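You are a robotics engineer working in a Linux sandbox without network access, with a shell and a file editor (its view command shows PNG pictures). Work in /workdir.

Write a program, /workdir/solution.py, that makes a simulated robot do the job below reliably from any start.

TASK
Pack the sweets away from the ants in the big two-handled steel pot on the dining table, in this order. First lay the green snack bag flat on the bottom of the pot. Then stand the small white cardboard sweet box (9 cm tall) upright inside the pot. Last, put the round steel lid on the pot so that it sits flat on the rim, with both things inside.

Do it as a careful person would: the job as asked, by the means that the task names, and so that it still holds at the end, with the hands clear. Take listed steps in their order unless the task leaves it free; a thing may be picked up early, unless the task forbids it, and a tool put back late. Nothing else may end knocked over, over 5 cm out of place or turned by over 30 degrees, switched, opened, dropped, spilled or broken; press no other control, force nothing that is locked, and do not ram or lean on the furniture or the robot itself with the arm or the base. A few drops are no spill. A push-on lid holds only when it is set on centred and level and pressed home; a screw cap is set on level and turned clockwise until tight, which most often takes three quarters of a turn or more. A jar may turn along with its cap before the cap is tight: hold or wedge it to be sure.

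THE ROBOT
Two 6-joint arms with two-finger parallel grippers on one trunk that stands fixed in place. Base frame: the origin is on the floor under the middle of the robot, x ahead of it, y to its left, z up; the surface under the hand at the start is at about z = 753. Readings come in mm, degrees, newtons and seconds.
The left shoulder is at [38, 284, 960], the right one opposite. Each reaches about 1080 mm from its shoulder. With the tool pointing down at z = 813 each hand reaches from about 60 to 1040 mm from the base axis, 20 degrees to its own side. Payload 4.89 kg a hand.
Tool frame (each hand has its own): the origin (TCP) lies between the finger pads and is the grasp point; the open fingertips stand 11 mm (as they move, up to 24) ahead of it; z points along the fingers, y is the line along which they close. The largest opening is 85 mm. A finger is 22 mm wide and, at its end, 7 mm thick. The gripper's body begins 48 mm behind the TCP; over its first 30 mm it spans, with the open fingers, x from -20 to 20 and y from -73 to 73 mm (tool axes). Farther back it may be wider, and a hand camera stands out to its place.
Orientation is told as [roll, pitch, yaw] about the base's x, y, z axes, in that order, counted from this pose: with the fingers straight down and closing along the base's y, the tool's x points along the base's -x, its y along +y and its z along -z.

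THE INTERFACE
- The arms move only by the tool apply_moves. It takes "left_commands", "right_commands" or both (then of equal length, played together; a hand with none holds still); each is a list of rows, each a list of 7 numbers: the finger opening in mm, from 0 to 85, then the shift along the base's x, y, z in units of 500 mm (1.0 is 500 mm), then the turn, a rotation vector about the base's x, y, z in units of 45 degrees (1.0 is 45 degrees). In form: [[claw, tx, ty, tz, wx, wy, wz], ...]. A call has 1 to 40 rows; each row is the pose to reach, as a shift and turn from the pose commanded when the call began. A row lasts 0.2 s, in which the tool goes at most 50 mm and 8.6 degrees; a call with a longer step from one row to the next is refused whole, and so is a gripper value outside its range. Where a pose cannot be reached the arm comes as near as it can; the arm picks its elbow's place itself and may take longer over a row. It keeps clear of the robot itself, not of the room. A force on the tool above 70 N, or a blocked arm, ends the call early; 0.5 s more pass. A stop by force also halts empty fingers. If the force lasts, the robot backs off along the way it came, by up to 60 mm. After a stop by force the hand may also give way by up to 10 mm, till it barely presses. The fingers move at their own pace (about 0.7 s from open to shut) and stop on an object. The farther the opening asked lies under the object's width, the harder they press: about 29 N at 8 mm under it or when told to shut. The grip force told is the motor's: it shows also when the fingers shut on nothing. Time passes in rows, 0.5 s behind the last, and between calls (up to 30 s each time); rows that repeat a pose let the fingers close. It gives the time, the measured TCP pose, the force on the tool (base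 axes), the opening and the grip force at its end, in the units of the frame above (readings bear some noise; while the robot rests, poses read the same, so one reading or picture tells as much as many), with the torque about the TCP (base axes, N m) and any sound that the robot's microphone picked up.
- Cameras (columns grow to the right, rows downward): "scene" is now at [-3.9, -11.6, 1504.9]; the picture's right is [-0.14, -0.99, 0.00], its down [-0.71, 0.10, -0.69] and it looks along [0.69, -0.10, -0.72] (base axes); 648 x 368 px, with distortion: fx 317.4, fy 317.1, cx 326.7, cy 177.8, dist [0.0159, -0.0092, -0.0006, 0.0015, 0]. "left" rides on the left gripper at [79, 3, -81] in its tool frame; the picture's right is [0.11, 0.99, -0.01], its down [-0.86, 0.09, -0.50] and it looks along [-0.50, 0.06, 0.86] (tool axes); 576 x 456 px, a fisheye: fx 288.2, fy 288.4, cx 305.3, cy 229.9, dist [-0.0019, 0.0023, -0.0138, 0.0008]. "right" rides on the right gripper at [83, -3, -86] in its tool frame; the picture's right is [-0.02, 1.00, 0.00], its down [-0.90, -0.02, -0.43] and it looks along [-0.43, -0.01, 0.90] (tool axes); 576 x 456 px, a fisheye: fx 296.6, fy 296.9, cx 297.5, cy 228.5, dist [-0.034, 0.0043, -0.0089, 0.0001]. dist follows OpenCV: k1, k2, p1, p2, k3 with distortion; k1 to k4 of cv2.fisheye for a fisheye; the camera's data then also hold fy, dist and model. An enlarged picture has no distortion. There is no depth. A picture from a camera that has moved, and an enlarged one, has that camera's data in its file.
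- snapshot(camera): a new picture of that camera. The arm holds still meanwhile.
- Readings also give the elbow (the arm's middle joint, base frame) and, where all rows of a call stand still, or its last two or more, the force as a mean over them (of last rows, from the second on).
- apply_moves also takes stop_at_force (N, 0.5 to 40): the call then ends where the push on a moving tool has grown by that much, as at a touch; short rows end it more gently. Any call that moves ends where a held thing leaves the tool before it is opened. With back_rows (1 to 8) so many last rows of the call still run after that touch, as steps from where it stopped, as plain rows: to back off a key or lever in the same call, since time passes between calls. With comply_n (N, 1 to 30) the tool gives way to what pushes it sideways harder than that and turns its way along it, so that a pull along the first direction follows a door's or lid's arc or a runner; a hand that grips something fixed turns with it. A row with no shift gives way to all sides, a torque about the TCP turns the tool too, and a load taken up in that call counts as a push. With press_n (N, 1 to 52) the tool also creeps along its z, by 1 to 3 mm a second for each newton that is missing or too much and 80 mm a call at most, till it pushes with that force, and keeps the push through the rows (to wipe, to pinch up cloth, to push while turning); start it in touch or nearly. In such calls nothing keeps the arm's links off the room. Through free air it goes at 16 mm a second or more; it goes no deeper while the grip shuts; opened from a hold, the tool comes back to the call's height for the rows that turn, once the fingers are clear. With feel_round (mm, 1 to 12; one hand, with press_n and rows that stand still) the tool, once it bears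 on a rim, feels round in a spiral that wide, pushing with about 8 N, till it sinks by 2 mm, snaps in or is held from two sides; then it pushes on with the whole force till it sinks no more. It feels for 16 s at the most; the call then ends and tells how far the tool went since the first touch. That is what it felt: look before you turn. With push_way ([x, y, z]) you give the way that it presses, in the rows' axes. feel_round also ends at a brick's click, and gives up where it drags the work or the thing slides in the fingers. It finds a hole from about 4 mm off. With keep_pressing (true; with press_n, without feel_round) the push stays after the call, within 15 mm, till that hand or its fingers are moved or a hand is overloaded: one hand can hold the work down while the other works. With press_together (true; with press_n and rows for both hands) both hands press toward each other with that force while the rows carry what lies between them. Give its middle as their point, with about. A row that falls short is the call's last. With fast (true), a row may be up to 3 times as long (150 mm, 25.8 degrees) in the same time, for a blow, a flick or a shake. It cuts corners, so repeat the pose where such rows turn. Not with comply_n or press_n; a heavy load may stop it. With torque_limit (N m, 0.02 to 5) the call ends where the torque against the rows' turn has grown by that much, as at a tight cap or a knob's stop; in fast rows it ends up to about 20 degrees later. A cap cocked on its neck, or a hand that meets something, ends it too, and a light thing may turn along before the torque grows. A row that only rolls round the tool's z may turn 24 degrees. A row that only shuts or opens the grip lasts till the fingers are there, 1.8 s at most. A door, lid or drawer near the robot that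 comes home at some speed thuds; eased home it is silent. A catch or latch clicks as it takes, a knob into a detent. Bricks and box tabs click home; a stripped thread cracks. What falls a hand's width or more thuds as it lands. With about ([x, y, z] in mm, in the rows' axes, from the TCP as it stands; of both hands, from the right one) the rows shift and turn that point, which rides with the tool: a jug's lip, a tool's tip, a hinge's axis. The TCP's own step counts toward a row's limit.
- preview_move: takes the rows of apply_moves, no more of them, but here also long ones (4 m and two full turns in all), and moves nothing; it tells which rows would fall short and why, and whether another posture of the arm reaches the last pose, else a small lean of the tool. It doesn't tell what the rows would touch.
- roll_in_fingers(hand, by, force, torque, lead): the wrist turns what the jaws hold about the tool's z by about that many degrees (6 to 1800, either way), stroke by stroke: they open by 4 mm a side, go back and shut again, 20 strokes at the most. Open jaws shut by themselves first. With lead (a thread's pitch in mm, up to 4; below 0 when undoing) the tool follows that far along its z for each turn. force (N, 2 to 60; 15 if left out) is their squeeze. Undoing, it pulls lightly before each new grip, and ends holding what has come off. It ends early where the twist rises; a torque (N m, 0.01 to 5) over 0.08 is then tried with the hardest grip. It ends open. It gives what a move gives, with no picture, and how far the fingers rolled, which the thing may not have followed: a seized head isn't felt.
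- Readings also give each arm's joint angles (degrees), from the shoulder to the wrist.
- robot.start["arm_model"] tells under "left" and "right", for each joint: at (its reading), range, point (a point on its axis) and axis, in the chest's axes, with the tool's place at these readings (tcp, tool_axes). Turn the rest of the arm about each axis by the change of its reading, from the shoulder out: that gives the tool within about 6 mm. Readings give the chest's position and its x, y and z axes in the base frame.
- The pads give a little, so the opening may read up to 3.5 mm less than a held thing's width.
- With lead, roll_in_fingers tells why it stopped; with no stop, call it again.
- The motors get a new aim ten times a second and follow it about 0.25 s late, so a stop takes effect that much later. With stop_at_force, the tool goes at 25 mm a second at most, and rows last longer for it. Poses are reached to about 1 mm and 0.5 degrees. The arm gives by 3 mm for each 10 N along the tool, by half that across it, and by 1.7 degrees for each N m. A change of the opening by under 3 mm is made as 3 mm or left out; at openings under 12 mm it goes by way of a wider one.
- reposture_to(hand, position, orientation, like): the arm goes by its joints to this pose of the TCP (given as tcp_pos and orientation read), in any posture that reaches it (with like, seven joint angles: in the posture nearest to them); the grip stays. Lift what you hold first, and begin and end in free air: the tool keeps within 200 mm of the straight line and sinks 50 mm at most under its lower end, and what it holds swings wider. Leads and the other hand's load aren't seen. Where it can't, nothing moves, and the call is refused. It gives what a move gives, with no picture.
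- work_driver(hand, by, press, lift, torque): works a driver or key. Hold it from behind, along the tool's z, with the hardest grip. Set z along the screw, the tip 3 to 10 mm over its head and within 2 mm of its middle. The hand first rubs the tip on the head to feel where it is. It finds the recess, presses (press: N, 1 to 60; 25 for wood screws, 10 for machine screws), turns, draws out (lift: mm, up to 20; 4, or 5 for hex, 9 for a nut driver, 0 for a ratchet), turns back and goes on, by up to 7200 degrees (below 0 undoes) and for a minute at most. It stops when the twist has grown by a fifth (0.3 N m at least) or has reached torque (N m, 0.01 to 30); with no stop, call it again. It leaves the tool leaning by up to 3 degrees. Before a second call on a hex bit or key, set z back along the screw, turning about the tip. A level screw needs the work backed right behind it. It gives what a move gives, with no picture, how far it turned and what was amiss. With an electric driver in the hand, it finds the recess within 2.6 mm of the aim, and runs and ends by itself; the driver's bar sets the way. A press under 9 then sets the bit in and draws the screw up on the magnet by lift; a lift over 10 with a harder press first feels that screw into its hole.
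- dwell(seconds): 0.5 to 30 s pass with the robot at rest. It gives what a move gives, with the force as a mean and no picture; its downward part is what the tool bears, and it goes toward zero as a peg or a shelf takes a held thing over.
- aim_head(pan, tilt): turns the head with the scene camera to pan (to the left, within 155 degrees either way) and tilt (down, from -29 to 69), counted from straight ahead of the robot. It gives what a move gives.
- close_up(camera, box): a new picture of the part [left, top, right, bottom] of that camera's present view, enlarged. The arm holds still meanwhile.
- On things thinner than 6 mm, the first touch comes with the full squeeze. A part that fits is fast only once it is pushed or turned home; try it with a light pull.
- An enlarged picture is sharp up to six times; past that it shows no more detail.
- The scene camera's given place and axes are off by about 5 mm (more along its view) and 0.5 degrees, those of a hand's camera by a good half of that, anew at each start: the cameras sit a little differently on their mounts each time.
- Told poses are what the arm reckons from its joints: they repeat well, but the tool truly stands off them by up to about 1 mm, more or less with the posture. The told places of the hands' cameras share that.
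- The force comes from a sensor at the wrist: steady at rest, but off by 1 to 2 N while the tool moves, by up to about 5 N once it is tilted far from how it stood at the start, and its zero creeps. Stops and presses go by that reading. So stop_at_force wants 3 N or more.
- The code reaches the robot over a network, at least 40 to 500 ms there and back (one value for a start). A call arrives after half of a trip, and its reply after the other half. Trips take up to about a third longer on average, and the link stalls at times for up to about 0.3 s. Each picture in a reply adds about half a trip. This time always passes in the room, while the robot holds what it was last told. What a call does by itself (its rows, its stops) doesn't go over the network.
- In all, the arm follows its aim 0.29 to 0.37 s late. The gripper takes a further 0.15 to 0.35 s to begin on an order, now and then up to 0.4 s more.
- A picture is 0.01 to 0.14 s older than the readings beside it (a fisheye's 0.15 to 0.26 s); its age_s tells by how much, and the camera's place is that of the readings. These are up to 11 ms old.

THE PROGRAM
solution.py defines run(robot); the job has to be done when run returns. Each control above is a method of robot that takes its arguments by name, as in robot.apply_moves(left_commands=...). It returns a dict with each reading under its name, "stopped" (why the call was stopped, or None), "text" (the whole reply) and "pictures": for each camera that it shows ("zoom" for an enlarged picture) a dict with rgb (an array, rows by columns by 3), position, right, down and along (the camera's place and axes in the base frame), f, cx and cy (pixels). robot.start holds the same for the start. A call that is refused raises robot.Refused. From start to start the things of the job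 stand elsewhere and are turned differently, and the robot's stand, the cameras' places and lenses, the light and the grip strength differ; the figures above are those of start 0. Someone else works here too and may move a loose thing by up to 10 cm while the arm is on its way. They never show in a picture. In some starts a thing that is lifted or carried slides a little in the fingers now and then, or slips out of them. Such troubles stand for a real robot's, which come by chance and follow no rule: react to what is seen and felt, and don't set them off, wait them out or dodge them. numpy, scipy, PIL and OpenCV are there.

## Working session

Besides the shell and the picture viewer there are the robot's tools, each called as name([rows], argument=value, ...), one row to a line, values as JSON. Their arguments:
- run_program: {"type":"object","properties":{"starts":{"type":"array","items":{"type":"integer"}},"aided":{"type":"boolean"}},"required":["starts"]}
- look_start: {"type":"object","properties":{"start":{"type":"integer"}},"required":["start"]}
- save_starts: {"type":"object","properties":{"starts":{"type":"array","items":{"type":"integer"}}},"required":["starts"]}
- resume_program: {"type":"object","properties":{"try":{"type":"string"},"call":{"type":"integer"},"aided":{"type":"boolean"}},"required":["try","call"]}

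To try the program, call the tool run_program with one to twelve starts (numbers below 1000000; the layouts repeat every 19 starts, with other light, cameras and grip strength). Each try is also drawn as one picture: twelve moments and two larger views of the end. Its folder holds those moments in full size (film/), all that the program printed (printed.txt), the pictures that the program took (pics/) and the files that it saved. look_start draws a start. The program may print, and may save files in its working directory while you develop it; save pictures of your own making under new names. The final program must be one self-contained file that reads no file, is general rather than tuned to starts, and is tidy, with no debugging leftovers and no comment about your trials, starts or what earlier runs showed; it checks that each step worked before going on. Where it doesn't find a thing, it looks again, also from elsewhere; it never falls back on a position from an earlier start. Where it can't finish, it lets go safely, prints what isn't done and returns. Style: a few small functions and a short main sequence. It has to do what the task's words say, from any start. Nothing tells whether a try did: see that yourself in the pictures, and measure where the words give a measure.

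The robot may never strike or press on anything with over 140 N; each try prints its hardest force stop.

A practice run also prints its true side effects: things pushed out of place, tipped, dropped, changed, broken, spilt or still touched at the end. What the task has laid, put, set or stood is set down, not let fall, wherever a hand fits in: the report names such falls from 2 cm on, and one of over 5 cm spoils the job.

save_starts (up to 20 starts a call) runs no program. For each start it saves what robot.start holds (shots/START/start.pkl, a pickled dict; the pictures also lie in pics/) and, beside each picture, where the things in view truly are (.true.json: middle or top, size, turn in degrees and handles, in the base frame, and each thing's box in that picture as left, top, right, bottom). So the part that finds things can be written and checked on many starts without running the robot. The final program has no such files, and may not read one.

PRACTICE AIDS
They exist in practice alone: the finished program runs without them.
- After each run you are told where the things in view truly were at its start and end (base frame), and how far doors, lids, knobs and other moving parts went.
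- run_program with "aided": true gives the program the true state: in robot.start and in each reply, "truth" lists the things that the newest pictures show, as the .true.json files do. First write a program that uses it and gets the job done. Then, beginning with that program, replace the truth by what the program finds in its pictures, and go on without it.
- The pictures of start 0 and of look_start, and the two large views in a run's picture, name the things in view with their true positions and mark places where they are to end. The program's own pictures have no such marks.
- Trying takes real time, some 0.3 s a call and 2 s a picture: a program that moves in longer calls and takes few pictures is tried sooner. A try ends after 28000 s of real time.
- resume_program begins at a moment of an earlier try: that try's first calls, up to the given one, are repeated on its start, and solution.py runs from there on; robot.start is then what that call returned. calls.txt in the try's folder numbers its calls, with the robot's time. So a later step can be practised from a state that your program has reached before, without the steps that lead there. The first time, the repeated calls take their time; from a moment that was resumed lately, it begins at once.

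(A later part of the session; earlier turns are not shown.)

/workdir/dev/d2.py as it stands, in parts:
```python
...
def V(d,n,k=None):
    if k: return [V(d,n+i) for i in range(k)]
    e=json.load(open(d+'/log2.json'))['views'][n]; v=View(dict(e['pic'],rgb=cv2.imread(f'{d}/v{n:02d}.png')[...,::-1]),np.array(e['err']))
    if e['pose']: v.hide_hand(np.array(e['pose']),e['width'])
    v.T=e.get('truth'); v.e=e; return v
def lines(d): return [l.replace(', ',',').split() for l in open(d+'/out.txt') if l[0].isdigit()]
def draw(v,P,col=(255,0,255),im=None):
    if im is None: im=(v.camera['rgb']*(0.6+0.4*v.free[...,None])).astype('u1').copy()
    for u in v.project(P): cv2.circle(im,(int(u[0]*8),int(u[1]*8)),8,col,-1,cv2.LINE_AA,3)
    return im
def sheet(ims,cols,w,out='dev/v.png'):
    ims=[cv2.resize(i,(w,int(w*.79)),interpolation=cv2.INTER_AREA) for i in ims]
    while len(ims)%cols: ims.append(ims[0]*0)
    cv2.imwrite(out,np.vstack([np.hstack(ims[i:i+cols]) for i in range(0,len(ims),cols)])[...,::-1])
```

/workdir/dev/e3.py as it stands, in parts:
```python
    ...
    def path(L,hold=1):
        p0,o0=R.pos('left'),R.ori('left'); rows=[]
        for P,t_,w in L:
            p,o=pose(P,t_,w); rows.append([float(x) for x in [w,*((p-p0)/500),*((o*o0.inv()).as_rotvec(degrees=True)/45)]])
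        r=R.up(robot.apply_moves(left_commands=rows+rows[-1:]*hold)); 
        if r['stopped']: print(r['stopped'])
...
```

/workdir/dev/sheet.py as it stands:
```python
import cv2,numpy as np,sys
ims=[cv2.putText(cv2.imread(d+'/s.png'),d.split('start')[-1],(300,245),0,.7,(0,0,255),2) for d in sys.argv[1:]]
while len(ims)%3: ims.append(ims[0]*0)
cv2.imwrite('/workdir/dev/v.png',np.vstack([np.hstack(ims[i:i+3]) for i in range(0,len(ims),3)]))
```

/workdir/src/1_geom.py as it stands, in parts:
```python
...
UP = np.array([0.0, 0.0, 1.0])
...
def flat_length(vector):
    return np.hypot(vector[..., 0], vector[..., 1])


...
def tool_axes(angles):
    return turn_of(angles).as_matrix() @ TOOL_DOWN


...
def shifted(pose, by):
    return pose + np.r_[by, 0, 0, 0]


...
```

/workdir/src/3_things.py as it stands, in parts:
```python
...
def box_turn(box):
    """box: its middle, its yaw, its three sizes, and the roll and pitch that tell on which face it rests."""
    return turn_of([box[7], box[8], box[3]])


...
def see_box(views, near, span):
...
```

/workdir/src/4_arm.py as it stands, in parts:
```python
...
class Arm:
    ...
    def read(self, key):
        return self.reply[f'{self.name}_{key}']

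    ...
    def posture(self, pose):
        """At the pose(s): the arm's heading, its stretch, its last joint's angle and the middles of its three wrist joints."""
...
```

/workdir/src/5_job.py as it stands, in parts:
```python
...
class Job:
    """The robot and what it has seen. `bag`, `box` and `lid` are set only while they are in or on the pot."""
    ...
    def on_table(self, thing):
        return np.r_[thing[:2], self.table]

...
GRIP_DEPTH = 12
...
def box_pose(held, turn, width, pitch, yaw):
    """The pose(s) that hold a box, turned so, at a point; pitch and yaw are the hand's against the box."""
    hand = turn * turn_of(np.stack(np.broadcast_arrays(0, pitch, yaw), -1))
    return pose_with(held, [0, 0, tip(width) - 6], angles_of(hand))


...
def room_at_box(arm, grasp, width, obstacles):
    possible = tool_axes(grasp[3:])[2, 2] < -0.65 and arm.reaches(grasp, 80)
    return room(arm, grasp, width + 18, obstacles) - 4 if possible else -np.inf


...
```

run_program(starts=[98,116,51,113,67,70,75,84,108,131,73,85], aided=true)

```text
start 98: the program ran to its end; ended at 53 s after 24 calls; force stops 0; side effects: none; picture: runs/049_start98/film.png
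truly, at the start (base frame, mm): coconut candy bag middle [479.0, -9.0, 770.0]; sweet box middle [458.0, -116.0, 799.0], turned 163.0 degrees; pot lid middle [507.0, 264.0, 778.0], turned 95.0 degrees; stock pot middle [781.0, 158.0, 831.0], turned 99.0 degrees; vitamin tub middle [638.0, -179.0, 928.0], turned 145.0 degrees; milk powder tin middle [642.0, -182.0, 833.0], turned 144.0 degrees; tea glass middle [739.0, -69.0, 811.0], turned 82.0 degrees; tea box middle [471.0, -284.0, 796.0], turned 112.0 degrees; small glass middle [477.0, -353.0, 799.0], turned 83.0 degrees
truly, at the end (base frame, mm): coconut candy bag middle [481.0, -13.0, 770.0]; stock pot top [781.0, 158.0, 761.0], turned 99.0 degrees; sweet box middle [458.0, -116.0, 799.0], turned 163.0 degrees; pot lid middle [507.0, 264.0, 778.0], turned 95.0 degrees; stock pot middle [781.0, 158.0, 831.0], turned 99.0 degrees; tea glass middle [739.0, -69.0, 811.0], turned 82.0 degrees; vitamin tub middle [638.0, -179.0, 928.0], turned 145.0 degrees; milk powder tin middle [642.0, -182.0, 833.0], turned 144.0 degrees; small glass middle [477.0, -353.0, 799.0], turned 83.0 degrees; tea box middle [471.0, -284.0, 796.0], turned 112.0 degrees
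W 1.9 D 13 2.4 0.0 (1.5, 2.4, 0.0) (1.1, 0.0, 42.7) (1.5, 0.0, 42.4) (1.9, 2.0, 0.0) (1.5, 2.0, 0.1) d442 b84 s109 d378 b100 s108 2.0 0.1 top 23.0 mid 9.0

start 116: the program ran to its end; ended at 59 s after 24 calls; force stops 0; side effects: none; picture: runs/049_start116/film.png
truly, at the start (base frame, mm): coconut candy bag middle [518.0, -111.0, 760.0]; sweet box middle [598.0, -200.0, 791.0], turned 27.0 degrees; pot lid middle [542.0, 142.0, 768.0], turned 111.0 degrees; stock pot middle [826.0, 51.0, 821.0], turned 108.0 degrees; vitamin tub middle [741.0, -358.0, 922.0], turned 49.0 degrees; tea glass middle [726.0, -195.0, 801.0], turned 108.0 degrees; tea box middle [497.0, -385.0, 789.0], turned 78.0 degrees; milk powder tin middle [738.0, -362.0, 824.0], turned 48.0 degrees; small glass middle [502.0, -455.0, 789.0], turned 81.0 degrees
truly, at the end (base frame, mm): coconut candy bag middle [840.0, 62.0, 765.0]; stock pot top [826.0, 51.0, 751.0], turned 108.0 degrees; sweet box middle [598.0, -200.0, 791.0], turned 27.0 degrees; pot lid middle [542.0, 142.0, 768.0], turned 111.0 degrees; stock pot middle [826.0, 51.0, 821.0], turned 108.0 degrees; tea glass middle [726.0, -195.0, 801.0], turned 108.0 degrees; small glass middle [502.0, -455.0, 789.0], turned 81.0 degrees; tea box middle [497.0, -385.0, 789.0], turned 78.0 degrees; vitamin tub middle [741.0, -358.0, 922.0], turned 49.0 degrees
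W 1.9 D 13 1.3 0.8 (1.5, 1.3, 1.1) (1.1, 1.3, 1.0) (0.7, 1.3, 1.1) (0.3, 1.6, 1.1) (0.0, 1.6, 0.6) d58 b22 s-5 d60 b22 s-5 1.6 1.4 top 28.0 mid 14.0

start 51: the program ran to its end; ended at 65 s after 24 calls; force stops 0; side effects: none; picture: runs/049_start51/film.png
truly, at the start (base frame, mm): coconut candy bag middle [497.0, -225.0, 755.0]; sweet box middle [453.0, -391.0, 785.0], turned 154.0 degrees; pot lid middle [557.0, 28.0, 762.0], turned 105.0 degrees; stock pot middle [809.0, -72.0, 816.0], turned 84.0 degrees; vitamin tub middle [684.0, -399.0, 919.0], turned 99.0 degrees; milk powder tin middle [685.0, -404.0, 820.0], turned 99.0 degrees; tea box middle [463.0, -503.0, 783.0], turned 94.0 degrees; tea glass middle [777.0, -321.0, 796.0], turned 85.0 degrees; small glass middle [490.0, -570.0, 783.0], turned 80.0 degrees
truly, at the end (base frame, mm): coconut candy bag middle [828.0, -74.0, 760.0]; stock pot top [809.0, -72.0, 746.0], turned 84.0 degrees; sweet box middle [453.0, -391.0, 785.0], turned 154.0 degrees; pot lid middle [557.0, 28.0, 762.0], turned 105.0 degrees; stock pot middle [809.0, -72.0, 816.0], turned 84.0 degrees; vitamin tub middle [684.0, -399.0, 919.0], turned 99.0 degrees; tea glass middle [777.0, -321.0, 796.0], turned 85.0 degrees; milk powder tin middle [685.0, -404.0, 820.0], turned 99.0 degrees
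W 1.9 D 13 1.6 1.3 (1.5, 1.6, 1.0) (1.1, 1.6, 0.4) (0.7, 1.6, 0.7) (0.3, 1.6, 0.9) (0.0, 1.6, 0.9) d56 b24 s6 d57 b24 s6 1.2 0.4 top 28.0 mid 14.0

start 113: the program ran to its end; ended at 47 s after 19 calls; force stops 0; side effects: none; picture: runs/049_start113/film.png
truly, at the start (base frame, mm): coconut candy bag middle [616.0, 7.0, 769.0]; sweet box middle [672.0, -122.0, 797.0], turned 56.0 degrees; pot lid middle [648.0, 254.0, 776.0], turned 85.0 degrees; stock pot middle [910.0, 166.0, 830.0], turned 101.0 degrees; vitamin tub middle [806.0, -220.0, 938.0], turned 137.0 degrees; tea box middle [608.0, -261.0, 795.0], turned 158.0 degrees; small glass middle [613.0, -338.0, 798.0], turned 83.0 degrees; milk powder tin middle [810.0, -223.0, 836.0], turned 137.0 degrees
truly, at the end (base frame, mm): coconut candy bag middle [929.0, 166.0, 774.0]; stock pot top [910.0, 166.0, 760.0], turned 101.0 degrees; sweet box middle [672.0, -122.0, 797.0], turned 56.0 degrees; pot lid middle [648.0, 254.0, 776.0], turned 85.0 degrees; stock pot middle [910.0, 166.0, 830.0], turned 101.0 degrees; tea glass middle [873.0, -55.0, 810.0], turned 105.0 degrees; vitamin tub middle [806.0, -220.0, 938.0], turned 137.0 degrees; milk powder tin middle [810.0, -223.0, 836.0], turned 137.0 degrees
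W 1.9 D 13 1.2 3.1 d53 b22 s-0 d53 b22 s3 1.6 4.4 top 28.0 mid 14.0

start 67: the program ran to its end; ended at 63 s after 24 calls; force stops 0; side effects: none; picture: runs/049_start67/film.png
truly, at the start (base frame, mm): coconut candy bag middle [573.0, -169.0, 755.0]; sweet box middle [685.0, -242.0, 783.0], turned -155.0 degrees; pot lid middle [605.0, 99.0, 763.0], turned 107.0 degrees; stock pot middle [875.0, 8.0, 816.0], turned 103.0 degrees; vitamin tub middle [817.0, -376.0, 916.0], turned 137.0 degrees; tea box middle [569.0, -447.0, 781.0], turned 106.0 degrees; tea glass middle [796.0, -231.0, 796.0], turned 138.0 degrees; milk powder tin middle [820.0, -379.0, 819.0], turned 137.0 degrees
truly, at the end (base frame, mm): coconut candy bag middle [894.0, 11.0, 760.0]; stock pot top [875.0, 8.0, 746.0], turned 103.0 degrees; sweet box middle [685.0, -242.0, 783.0], turned -155.0 degrees; pot lid middle [605.0, 99.0, 763.0], turned 107.0 degrees; stock pot middle [875.0, 8.0, 816.0], turned 103.0 degrees; tea glass middle [796.0, -231.0, 796.0], turned 138.0 degrees; vitamin tub middle [817.0, -376.0, 916.0], turned 137.0 degrees; tea box middle [569.0, -447.0, 781.0], turned 106.0 degrees; small glass middle [595.0, -513.0, 784.0], turned 94.0 degrees
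W 1.9 D 13 1.3 1.0 (1.5, 1.3, 1.2) (1.1, 1.3, 1.0) (0.7, 1.3, 1.2) (0.3, 1.3, 1.5) (0.0, 1.3, 1.1) d55 b22 s-8 d55 b22 s-8 1.7 1.0 top 28.0 mid 14.0

start 70: the program ran to its end; ended at 44 s after 19 calls; force stops 0; side effects: none; picture: runs/049_start70/film.png
truly, at the start (base frame, mm): coconut candy bag middle [497.0, -225.0, 755.0]; sweet box middle [453.0, -391.0, 785.0], turned 154.0 degrees; pot lid middle [557.0, 28.0, 762.0], turned 105.0 degrees; stock pot middle [809.0, -72.0, 816.0], turned 84.0 degrees; vitamin tub middle [684.0, -400.0, 919.0], turned 99.0 degrees; milk powder tin middle [685.0, -404.0, 820.0], turned 99.0 degrees; tea box middle [463.0, -503.0, 783.0], turned 94.0 degrees; tea glass middle [777.0, -322.0, 796.0], turned 85.0 degrees; small glass middle [490.0, -570.0, 783.0], turned 80.0 degrees
truly, at the end (base frame, mm): coconut candy bag middle [830.0, -74.0, 760.0]; stock pot top [809.0, -72.0, 746.0], turned 84.0 degrees; sweet box middle [453.0, -391.0, 785.0], turned 154.0 degrees; pot lid middle [557.0, 28.0, 762.0], turned 105.0 degrees; stock pot middle [809.0, -72.0, 816.0], turned 84.0 degrees; vitamin tub middle [684.0, -400.0, 919.0], turned 99.0 degrees; tea glass middle [777.0, -322.0, 796.0], turned 85.0 degrees; milk powder tin middle [685.0, -404.0, 820.0], turned 99.0 degrees
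W 1.9 D 13 0.8 5.3 d55 b23 s6 d55 b22 s5 0.8 5.2 top 28.0 mid 14.0

start 75: the program ran to its end; ended at 69 s after 24 calls; force stops 0; side effects: none; picture: runs/049_start75/film.png
truly, at the start (base frame, mm): coconut candy bag middle [616.0, 7.0, 769.0]; sweet box middle [672.0, -122.0, 797.0], turned 56.0 degrees; pot lid middle [648.0, 254.0, 776.0], turned 85.0 degrees; stock pot middle [910.0, 166.0, 830.0], turned 101.0 degrees; vitamin tub middle [806.0, -220.0, 938.0], turned 137.0 degrees; tea box middle [608.0, -261.0, 795.0], turned 158.0 degrees
truly, at the end (base frame, mm): coconut candy bag middle [926.0, 170.0, 774.0]; stock pot top [910.0, 166.0, 760.0], turned 101.0 degrees; sweet box middle [672.0, -122.0, 797.0], turned 56.0 degrees; pot lid middle [648.0, 254.0, 776.0], turned 85.0 degrees; stock pot middle [910.0, 166.0, 830.0], turned 101.0 degrees; tea glass middle [873.0, -55.0, 810.0], turned 105.0 degrees; vitamin tub middle [806.0, -220.0, 938.0], turned 137.0 degrees; milk powder tin middle [810.0, -223.0, 836.0], turned 137.0 degrees
W 1.9 D 13 1.5 0.0 (1.5, 1.5, 0.0) (1.1, 1.5, 0.0) (0.7, 1.5, 0.1) (0.3, 1.5, 0.0) (0.0, 1.5, 0.1) d60 b28 s2 d60 b27 s2 0.0 30.7 top 27.0 mid 14.0

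start 84: the program ran to its end; ended at 44 s after 19 calls; force stops 0; side effects: none; picture: runs/049_start84/film.png
truly, at the start (base frame, mm): coconut candy bag middle [550.0, -181.0, 757.0]; sweet box middle [522.0, -331.0, 787.0], turned -94.0 degrees; pot lid middle [580.0, 76.0, 764.0], turned 78.0 degrees; stock pot middle [864.0, -37.0, 818.0], turned 110.0 degrees; vitamin tub middle [724.0, -416.0, 926.0], turned 138.0 degrees; tea box middle [527.0, -451.0, 784.0], turned 98.0 degrees; milk powder tin middle [728.0, -419.0, 825.0], turned 138.0 degrees
truly, at the end (base frame, mm): coconut candy bag middle [863.0, -16.0, 763.0]; stock pot top [864.0, -37.0, 748.0], turned 110.0 degrees; sweet box middle [522.0, -331.0, 787.0], turned -94.0 degrees; pot lid middle [580.0, 76.0, 764.0], turned 78.0 degrees; stock pot middle [864.0, -37.0, 818.0], turned 110.0 degrees; tea glass middle [768.0, -282.0, 798.0], turned 107.0 degrees; vitamin tub middle [724.0, -416.0, 926.0], turned 138.0 degrees
W 1.9 D 13 0.9 8.4 d56 b29 s2 d56 b29 s-0 0.9 7.4 top 38.0 mid 15.0

start 108: the program ran to its end; ended at 62 s after 24 calls; force stops 0; side effects: none; picture: runs/049_start108/film.png
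truly, at the start (base frame, mm): coconut candy bag middle [497.0, -225.0, 755.0]; sweet box middle [453.0, -391.0, 785.0], turned 154.0 degrees; pot lid middle [557.0, 28.0, 762.0], turned 105.0 degrees; stock pot middle [809.0, -72.0, 816.0], turned 84.0 degrees; vitamin tub middle [684.0, -400.0, 919.0], turned 99.0 degrees; milk powder tin middle [685.0, -404.0, 820.0], turned 99.0 degrees; tea glass middle [777.0, -322.0, 796.0], turned 85.0 degrees; tea box middle [463.0, -503.0, 783.0], turned 94.0 degrees; small glass middle [490.0, -570.0, 783.0], turned 80.0 degrees
truly, at the end (base frame, mm): coconut candy bag middle [827.0, -73.0, 760.0]; stock pot top [809.0, -72.0, 746.0], turned 84.0 degrees; sweet box middle [453.0, -391.0, 785.0], turned 154.0 degrees; pot lid middle [557.0, 28.0, 762.0], turned 105.0 degrees; stock pot middle [809.0, -72.0, 816.0], turned 84.0 degrees; vitamin tub middle [684.0, -400.0, 919.0], turned 99.0 degrees; tea glass middle [777.0, -322.0, 796.0], turned 85.0 degrees; milk powder tin middle [685.0, -404.0, 820.0], turned 99.0 degrees
W 1.9 D 13 1.6 0.4 (1.5, 1.6, 0.4) (1.1, 1.6, 0.3) (0.7, 1.6, 0.1) (0.3, 1.6, 0.3) (0.0, 1.6, 0.2) d57 b25 s8 d57 b25 s7 1.6 0.3 top 28.0 mid 14.0

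start 131: the program ran to its end; ended at 68 s after 24 calls; force stops 0; side effects: none; picture: runs/049_start131/film.png
truly, at the start (base frame, mm): coconut candy bag middle [476.0, -202.0, 766.0]; sweet box middle [821.0, -282.0, 795.0], turned -131.0 degrees; pot lid middle [545.0, 57.0, 774.0], turned 96.0 degrees; stock pot middle [802.0, -86.0, 827.0], turned 102.0 degrees; vitamin tub middle [643.0, -442.0, 925.0], turned 89.0 degrees; milk powder tin middle [642.0, -447.0, 829.0], turned 89.0 degrees; tea glass middle [688.0, -323.0, 807.0], turned 39.0 degrees; tea box middle [441.0, -466.0, 793.0], turned 63.0 degrees
truly, at the end (base frame, mm): coconut candy bag middle [821.0, -89.0, 771.0]; stock pot top [802.0, -86.0, 757.0], turned 102.0 degrees; sweet box middle [821.0, -282.0, 795.0], turned -131.0 degrees; pot lid middle [545.0, 57.0, 774.0], turned 96.0 degrees; stock pot middle [802.0, -86.0, 827.0], turned 102.0 degrees; tea glass middle [688.0, -323.0, 807.0], turned 39.0 degrees; vitamin tub middle [643.0, -442.0, 925.0], turned 89.0 degrees; milk powder tin middle [642.0, -447.0, 829.0], turned 89.0 degrees
W 1.9 D 13 1.6 0.7 (1.5, 1.6, 0.8) (1.1, 1.6, 0.0) (0.7, 1.6, 1.0) (0.3, 1.6, 0.9) (0.0, 1.6, 0.6) d56 b25 s13 d56 b25 s12 1.6 0.7 top 28.0 mid 14.0

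start 73: the program ran to its end; ended at 48 s after 19 calls; force stops 0; side effects: none; picture: runs/049_start73/film.png
truly, at the start (base frame, mm): coconut candy bag middle [513.0, -62.0, 755.0]; sweet box middle [579.0, -302.0, 786.0], turned 106.0 degrees; pot lid middle [543.0, 189.0, 763.0], turned 81.0 degrees; stock pot middle [826.0, 90.0, 817.0], turned 79.0 degrees; vitamin tub middle [686.0, -278.0, 913.0], turned 102.0 degrees; milk powder tin middle [687.0, -283.0, 818.0], turned 102.0 degrees; tea box middle [502.0, -336.0, 783.0], turned 118.0 degrees; tea glass middle [732.0, -139.0, 797.0], turned 107.0 degrees; small glass middle [531.0, -408.0, 784.0], turned 120.0 degrees
truly, at the end (base frame, mm): coconut candy bag middle [832.0, 106.0, 762.0]; stock pot top [826.0, 90.0, 746.0], turned 79.0 degrees; sweet box middle [579.0, -302.0, 786.0], turned 106.0 degrees; pot lid middle [543.0, 189.0, 763.0], turned 81.0 degrees; stock pot middle [826.0, 90.0, 817.0], turned 79.0 degrees; tea glass middle [732.0, -139.0, 797.0], turned 107.0 degrees; vitamin tub middle [686.0, -278.0, 913.0], turned 102.0 degrees; small glass middle [531.0, -408.0, 784.0], turned 120.0 degrees; tea box middle [502.0, -336.0, 783.0], turned 118.0 degrees; milk powder tin middle [687.0, -283.0, 818.0], turned 102.0 degrees
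W 1.9 D 13 1.2 5.3 d54 b19 s12 d54 b19 s2 1.2 5.8 top 34.0 mid 15.0

start 85: the program ran to its end; ended at 59 s after 24 calls; force stops 0; side effects: none; picture: runs/049_start85/film.png
truly, at the start (base frame, mm): coconut candy bag middle [576.0, -86.0, 773.0]; sweet box middle [561.0, -249.0, 802.0], turned -110.0 degrees; pot lid middle [593.0, 168.0, 781.0], turned 114.0 degrees; stock pot middle [898.0, 76.0, 835.0], turned 89.0 degrees; vitamin tub middle [736.0, -306.0, 943.0], turned 53.0 degrees; tea box middle [563.0, -351.0, 800.0], turned 120.0 degrees; milk powder tin middle [733.0, -310.0, 841.0], turned 53.0 degrees; small glass middle [571.0, -430.0, 802.0], turned 82.0 degrees
truly, at the end (base frame, mm): coconut candy bag middle [567.0, -93.0, 773.0]; stock pot top [898.0, 76.0, 764.0], turned 89.0 degrees; sweet box middle [561.0, -249.0, 802.0], turned -110.0 degrees; pot lid middle [593.0, 168.0, 781.0], turned 114.0 degrees; stock pot middle [898.0, 76.0, 835.0], turned 89.0 degrees; tea glass middle [856.0, -152.0, 815.0], turned 86.0 degrees; vitamin tub middle [736.0, -306.0, 943.0], turned 53.0 degrees; small glass middle [571.0, -430.0, 802.0], turned 82.0 degrees; tea box middle [563.0, -351.0, 800.0], turned 120.0 degrees
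W 1.9 D 13 2.8 0.0 (1.5, 2.8, 0.1) (1.1, 0.0, 32.2) (1.5, 0.0, 33.0) (1.9, 2.4, 0.1) (1.5, 2.4, 0.0) d463 b85 s142 d403 b101 s139 2.4 0.1 top 22.0 mid 8.0
```

```bash
cd /workdir && python dev/sheet.py runs/049_*
```

```text
(no output)
```

View /workdir/dev/v.png

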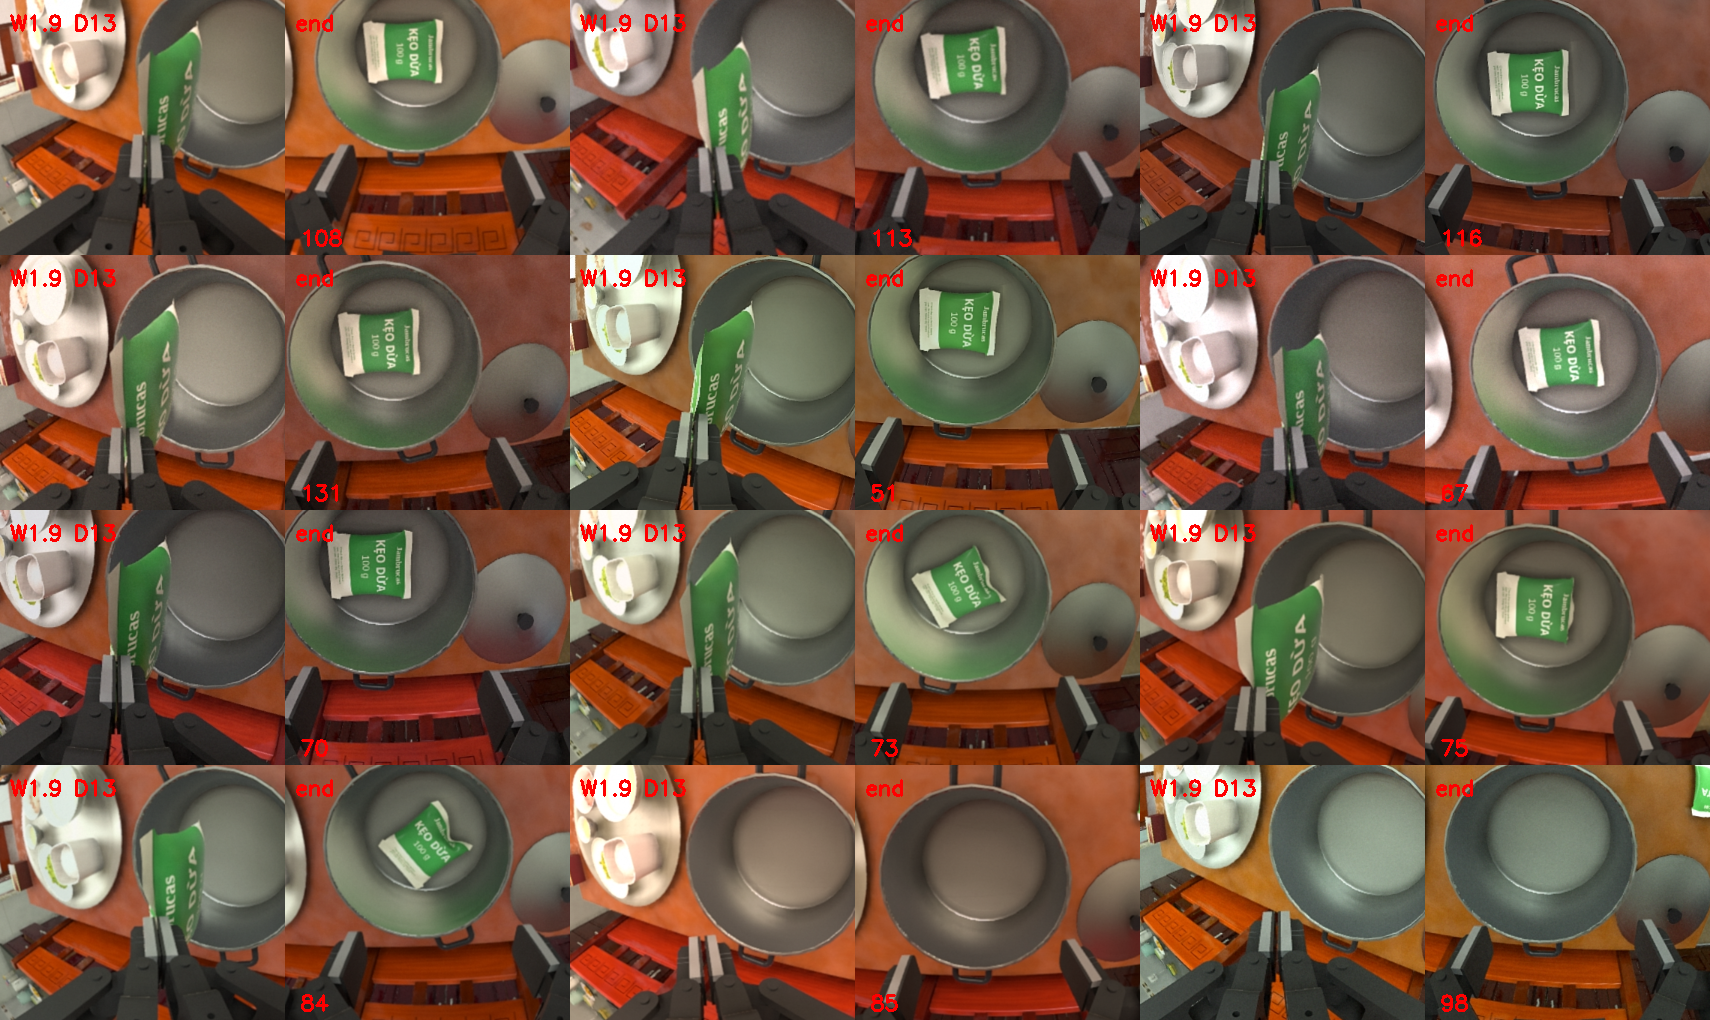

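```bash
cd /workdir && cat dev/ed.py; cat dev/t10.py; cat dev/d2.py
```

```text
def ed(f,*pairs):
    s=open(f).read()
    for a,b in zip(pairs[::2],pairs[1::2]):
        assert s.count(a)>=1,(f,a); s=s.replace(a,b)
    open(f,'w').write(s)
from d2 import *
from multiprocessing import Pool
cv2.setNumThreads(1)
st=pickle.load(open('../shots/0/start.pkl','rb')); R=types.SimpleNamespace(start=st)
def one(a):
    d,c,S=a; views=V(d,c[1][0],len(c[1])); t=views[-1].T.get('sweet box'); box=see_box(views,np.array(c[2]),c[3])
    o='%s v%d+%d T %s yaw %d tilt %d | '%(d[8:].replace('_start','/'),c[1][0],len(views),t['centre'],t['yaw'],t['tilt'])
    if box is None: return o+'None'
    if stands(box) and not foot_is_darker(views,box): box[7]+=180
    o+='err %s tilt %d '%(box[:3]-t['centre'],np.degrees(np.arccos(box_turn(box).apply(UP)[2])))
    job=Job(R); job.pot=np.array(S['pot']); job.table=job.pot[2]-150; job.bag=np.array(S['bag']); job.free_place=job.on_table(S['free'])
    if len(views)==4:
        obstacles = job.obstacles(views, box); offsets = box_turn(box).inv().apply((obstacles - box[:3]) * [1, 1, 0]); obstacles = obstacles[(abs(offsets) > box[4:7] / 2 + 11).any(1)]
    else: obstacles=circle(job.pot[:3], job.pot[3] - POT_WALL, 150)[0]
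    for f in (standing_plans,clearing_plans):
        p=max(f(job,box,obstacles),key=lambda p:p[0],default=None); o+=' | none' if not p else ' | %.0f %s %s>%s'%(p[0],p[1].name[0],p[2][3:].astype(int),p[4][[0,4]].astype(int))
    return o
J=[]
for d in sys.argv[1:]:
    C={(c[0],c[1][0]):c for c in json.load(open(d+'/log2.json'))['calls']}; S={}; seen=set()
    for w in lines(d):
        if w[1]=='see_pot' and w[2].endswith('+3') and w[3]!='None': S['pot']=eval(w[3])
        if w[1]=='see_bag' and w[3]!='None':
            if w[2].endswith('+3'): S['bag']=eval(w[3])
            else: S.setdefault('free',eval(w[3]))
        if w[1]=='see_box' and 'T' in w and float(w[-1])>10:
            t=eval(w[w.index('T')+1]); inside=np.hypot(t[0]-S['pot'][0],t[1]-S['pot'][1])<115
            if inside==w[2].endswith('+3') and tuple(t) not in seen: seen.add(tuple(t)); J.append((d,C['see_box',int(w[2][1:-2])],dict(S)))
with Pool(2) as p: print(*p.map(one,J),sep='\n')
import json,glob,sys,time,os,pickle,types
for f in sorted(glob.glob('/workdir/src/[1-5]*.py')): exec(open(f).read())
np.set_printoptions(precision=1,suppress=True,linewidth=220,legacy='1.25')
def V(d,n,k=None):
    if k: return [V(d,n+i) for i in range(k)]
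    e=json.load(open(d+'/log2.json'))['views'][n]; v=View(dict(e['pic'],rgb=cv2.imread(f'{d}/v{n:02d}.png')[...,::-1]),np.array(e['err']))
    if e['pose']: v.hide_hand(np.array(e['pose']),e['width'])
    v.T=e.get('truth'); v.e=e; return v
def lines(d): return [l.replace(', ',',').split() for l in open(d+'/out.txt') if l[0].isdigit()]
def draw(v,P,col=(255,0,255),im=None):
    if im is None: im=(v.camera['rgb']*(0.6+0.4*v.free[...,None])).astype('u1').copy()
    for u in v.project(P): cv2.circle(im,(int(u[0]*8),int(u[1]*8)),8,col,-1,cv2.LINE_AA,3)
    return im
def sheet(ims,cols,w,out='dev/v.png'):
    ims=[cv2.resize(i,(w,int(w*.79)),interpolation=cv2.INTER_AREA) for i in ims]
    while len(ims)%cols: ims.append(ims[0]*0)
    cv2.imwrite(out,np.vstack([np.hstack(ims[i:i+cols]) for i in range(0,len(ims),cols)])[...,::-1])
```

```bash
cd /workdir/dev && cat > t11.py <<'EOF'
from d2 import *
st=pickle.load(open('../shots/0/start.pkl','rb')); R=types.SimpleNamespace(start=st)
d='../runs/041_start108'
S={}
for w in lines(d):
    if w[1]=='see_pot' and w[2].endswith('+3') and w[3]!='None': S['pot']=eval(w[3])
    if w[1]=='see_bag' and w[3]!='None':
        if w[2].endswith('+3'): S['bag']=eval(w[3])
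        else: S.setdefault('free',eval(w[3]))
job=Job(R); job.pot=np.array(S['pot']); job.table=job.pot[2]-150; job.bag=np.array(S['bag']); job.free_place=job.on_table(S['free'])
for n,near in ((43,[498,-225]),(62,[574,-266])):
    views=V(d,n,4); box=see_box(views,job.on_table(np.array(near)),130); print(box, 'top dir',box_turn(box).apply(UP))
    obstacles = job.obstacles(views, box); offsets = box_turn(box).inv().apply((obstacles - box[:3]) * [1, 1, 0]); obstacles = obstacles[(abs(offsets) > box[4:7] / 2 + 11).any(1)]
    o=obstacles[flat_length(obstacles-box[:3])<90]; print(len(o),(o-box[:3])[:6])
    turn, height = box_turn(box), box[6] - GRIP_DEPTH
    held = box[:3] + turn.apply((height - box[6] / 2) * UP)
    for arm,pitch,yaw in itertools.product(job.arms,(-65,-45),(0,180)):
        g=box_pose(held,turn,box[5],pitch,yaw)
        if tool_axes(g[3:])[2,2]<0: print(arm.name,pitch,yaw,g,room_at_box(arm,g,box[5],obstacles),arm.posture(shifted(g,80*UP))[1:3])
    if n==43: sheet([draw(v,obstacles) for v in views[:3]],3,570,'v.png')
EOF
python t11.py
```

```text
[ 498.4 -225.3  764.   155.8   49.    29.4   88.3    0.    90. ] top dir [-0.9  0.4 -0. ]
12 [[-25.   40.   16.8]
 [-20.   40.   12.8]
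 [-15.   35.   20.8]
 [-10.   35.   16.8]
 [ -5.   35.   12.8]
 [  0.   30.   20.8]]
left -65 0 [ 462.3 -209.1  780.    -0.    25.   155.8] -inf (563.3198683478746, -155.8242016252136)
left -45 0 [ 457.7 -207.   776.5   -0.    45.   155.8] -inf (516.5596020323009, -158.16343165402594)
right -65 0 [ 462.3 -209.1  780.    -0.    25.   155.8] -2.1587894655746362 (294.50953659255697, 138.87741316208005)
right -45 0 [ 457.7 -207.   776.5   -0.    45.   155.8] -1.1198487858559418 (262.22789749138417, 137.163673147088)
[ 574.5 -266.3  764.1  154.2   49.    29.4   88.2   -0.    90.2] top dir [-0.9  0.4 -0. ]
11 [[-20.   40.   16.7]
 [-15.   40.   12.7]
 [-10.   35.   16.7]
 [ -5.   35.   12.7]
 [  0.   30.   16.7]
 [  5.   30.   12.7]]
left -65 0 [ 538.8 -249.1  779.9    0.    25.2  154.2] -inf (634.7691702640353, -159.9829361770138)
left -45 0 [ 534.3 -246.9  776.4    0.    45.2  154.2] -inf (585.7321282623564, -162.33320585282578)
right -65 0 [ 538.8 -249.1  779.9    0.    25.2  154.2] -2.4347688786773936 (338.1613872105254, 145.3412841331225)
right -45 0 [ 534.3 -246.9  776.4    0.    45.2  154.2] -1.653894972126305 (300.5947508243887, 145.534930689469)
```

View /workdir/dev/v.png

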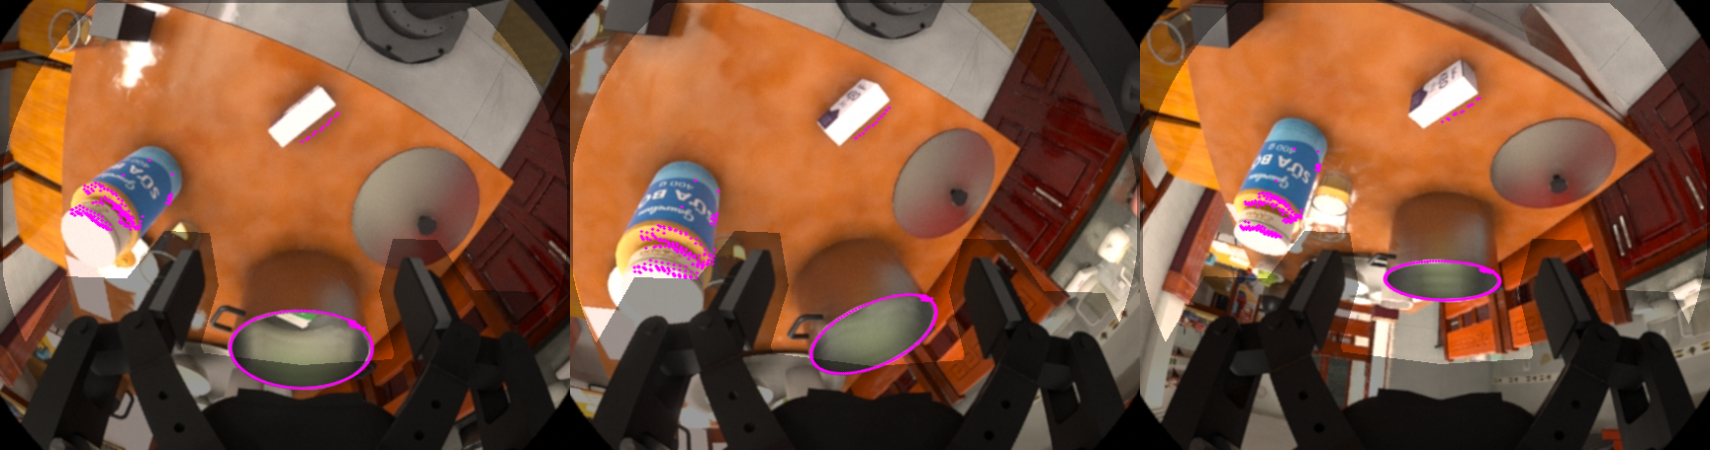

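```bash
cd /workdir && cat > dev/drops.py <<'EOF'
import json,glob,re,numpy as np,os,sys
for d in sorted(glob.glob('/workdir/runs/*')):
    if not os.path.exists(d+'/log2.json') or not os.path.exists(d+'/out.txt') or d.split('/')[-1]<sys.argv[1]: continue
    L=json.load(open(d+'/log2.json')); ls=open(d+'/out.txt').read().split('\n'); plan=None
    for i,l in enumerate(ls):
        if ' plan ' in l: plan=l
        if ' grip ' in l: tg=int(l.split()[0])
        if 'left the tool' in l and l[0].isdigit() and plan and ' box ' in plan:
            t=int(l.split()[0]); off=np.array(eval(re.search(r'\[.*?\]',l)[0])); P=[p for p in L.get('poses',[]) if p[0]<t]
            at=np.array(P[-1][2][-1][:3])+off if P else None
            nx=[x for x in ls[i:] if 'see_box' in x and '| T' in x]
            e=np.array(eval(re.search(r'T (\[.*?\])',nx[0])[1])) if nx else None
            print(d[14:],'t',t-tg,'at',None if at is None else at.round(),'->',e,'d',None if at is None or e is None else np.hypot(*(at-e)[:2]).round(),ls[-2][:9])
EOF
python dev/drops.py 0; python - <<'EOF'
import json
L=json.load(open('/workdir/runs/041_start139/log2.json'))
print({k:v['centre'] for k,v in L['views'][23]['truth'].items()})
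print([v['truth']['sweet box']['centre'] for v in L['views'][28:] if 'sweet box' in v['truth']][:1])
EOF
```

```text
027_start48 t 1 at None -> [ 686. -242.  783.] d None Done.
027_start61 t 5 at None -> [ 806. -163.  757.] d None Not done:
028_start48 t 3 at None -> [ 716. -306.  755.] d None Done.
029_start51 t 5 at None -> [ 694. -318.  785.] d None Done.
030_start82 t 2 at [ 602. -302.  872.] -> [ 602. -302.  796.] d 0.0 Done.
040_start83 t 5 at [ 454. -345.  987.] -> [ 525. -364.  771.] d 73.0 Done.
040_start83 t 4 at [ 442. -188.  999.] -> [ 493. -203.  771.] d 53.0 Done.
040_start83 t 7 at [ 475. -187. 1074.] -> [ 678. -150.  771.] d 206.0 Done.
041_start108 t 5 at [ 547. -317. 1073.] -> [ 562. -395.  765.] d 79.0 Not done:
041_start108 t 3 at [ 510. -231.  889.] -> [ 497. -229.  765.] d 13.0 Not done:
041_start108 t 3 at [ 594. -276.  928.] -> [ 597. -276.  765.] d 3.0 Not done:
041_start108 t 6 at [ 489. -221.  861.] -> [ 496. -224.  765.] d 7.0 Not done:
041_start139 t 4 at [ 602. -301. 1023.] -> [ 356. -343.   16.] d 249.0 Not done:
{'coconut candy bag': [917.0, 45.0, 771.0], 'sweet box': [602.0, -301.0, 796.0], 'pot lid': [644.0, 152.0, 773.0], 'stock pot': [901.0, 41.0, 826.0], 'vitamin tub': [725.0, -321.0, 924.0], 'milk powder tin': [724.0, -326.0, 828.0], 'tea box': [556.0, -370.0, 794.0], 'small glass': [562.0, -436.0, 794.0], 'tea glass': [823.0, -242.0, 806.0]}
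[[602.0, -301.0, 796.0]]
```

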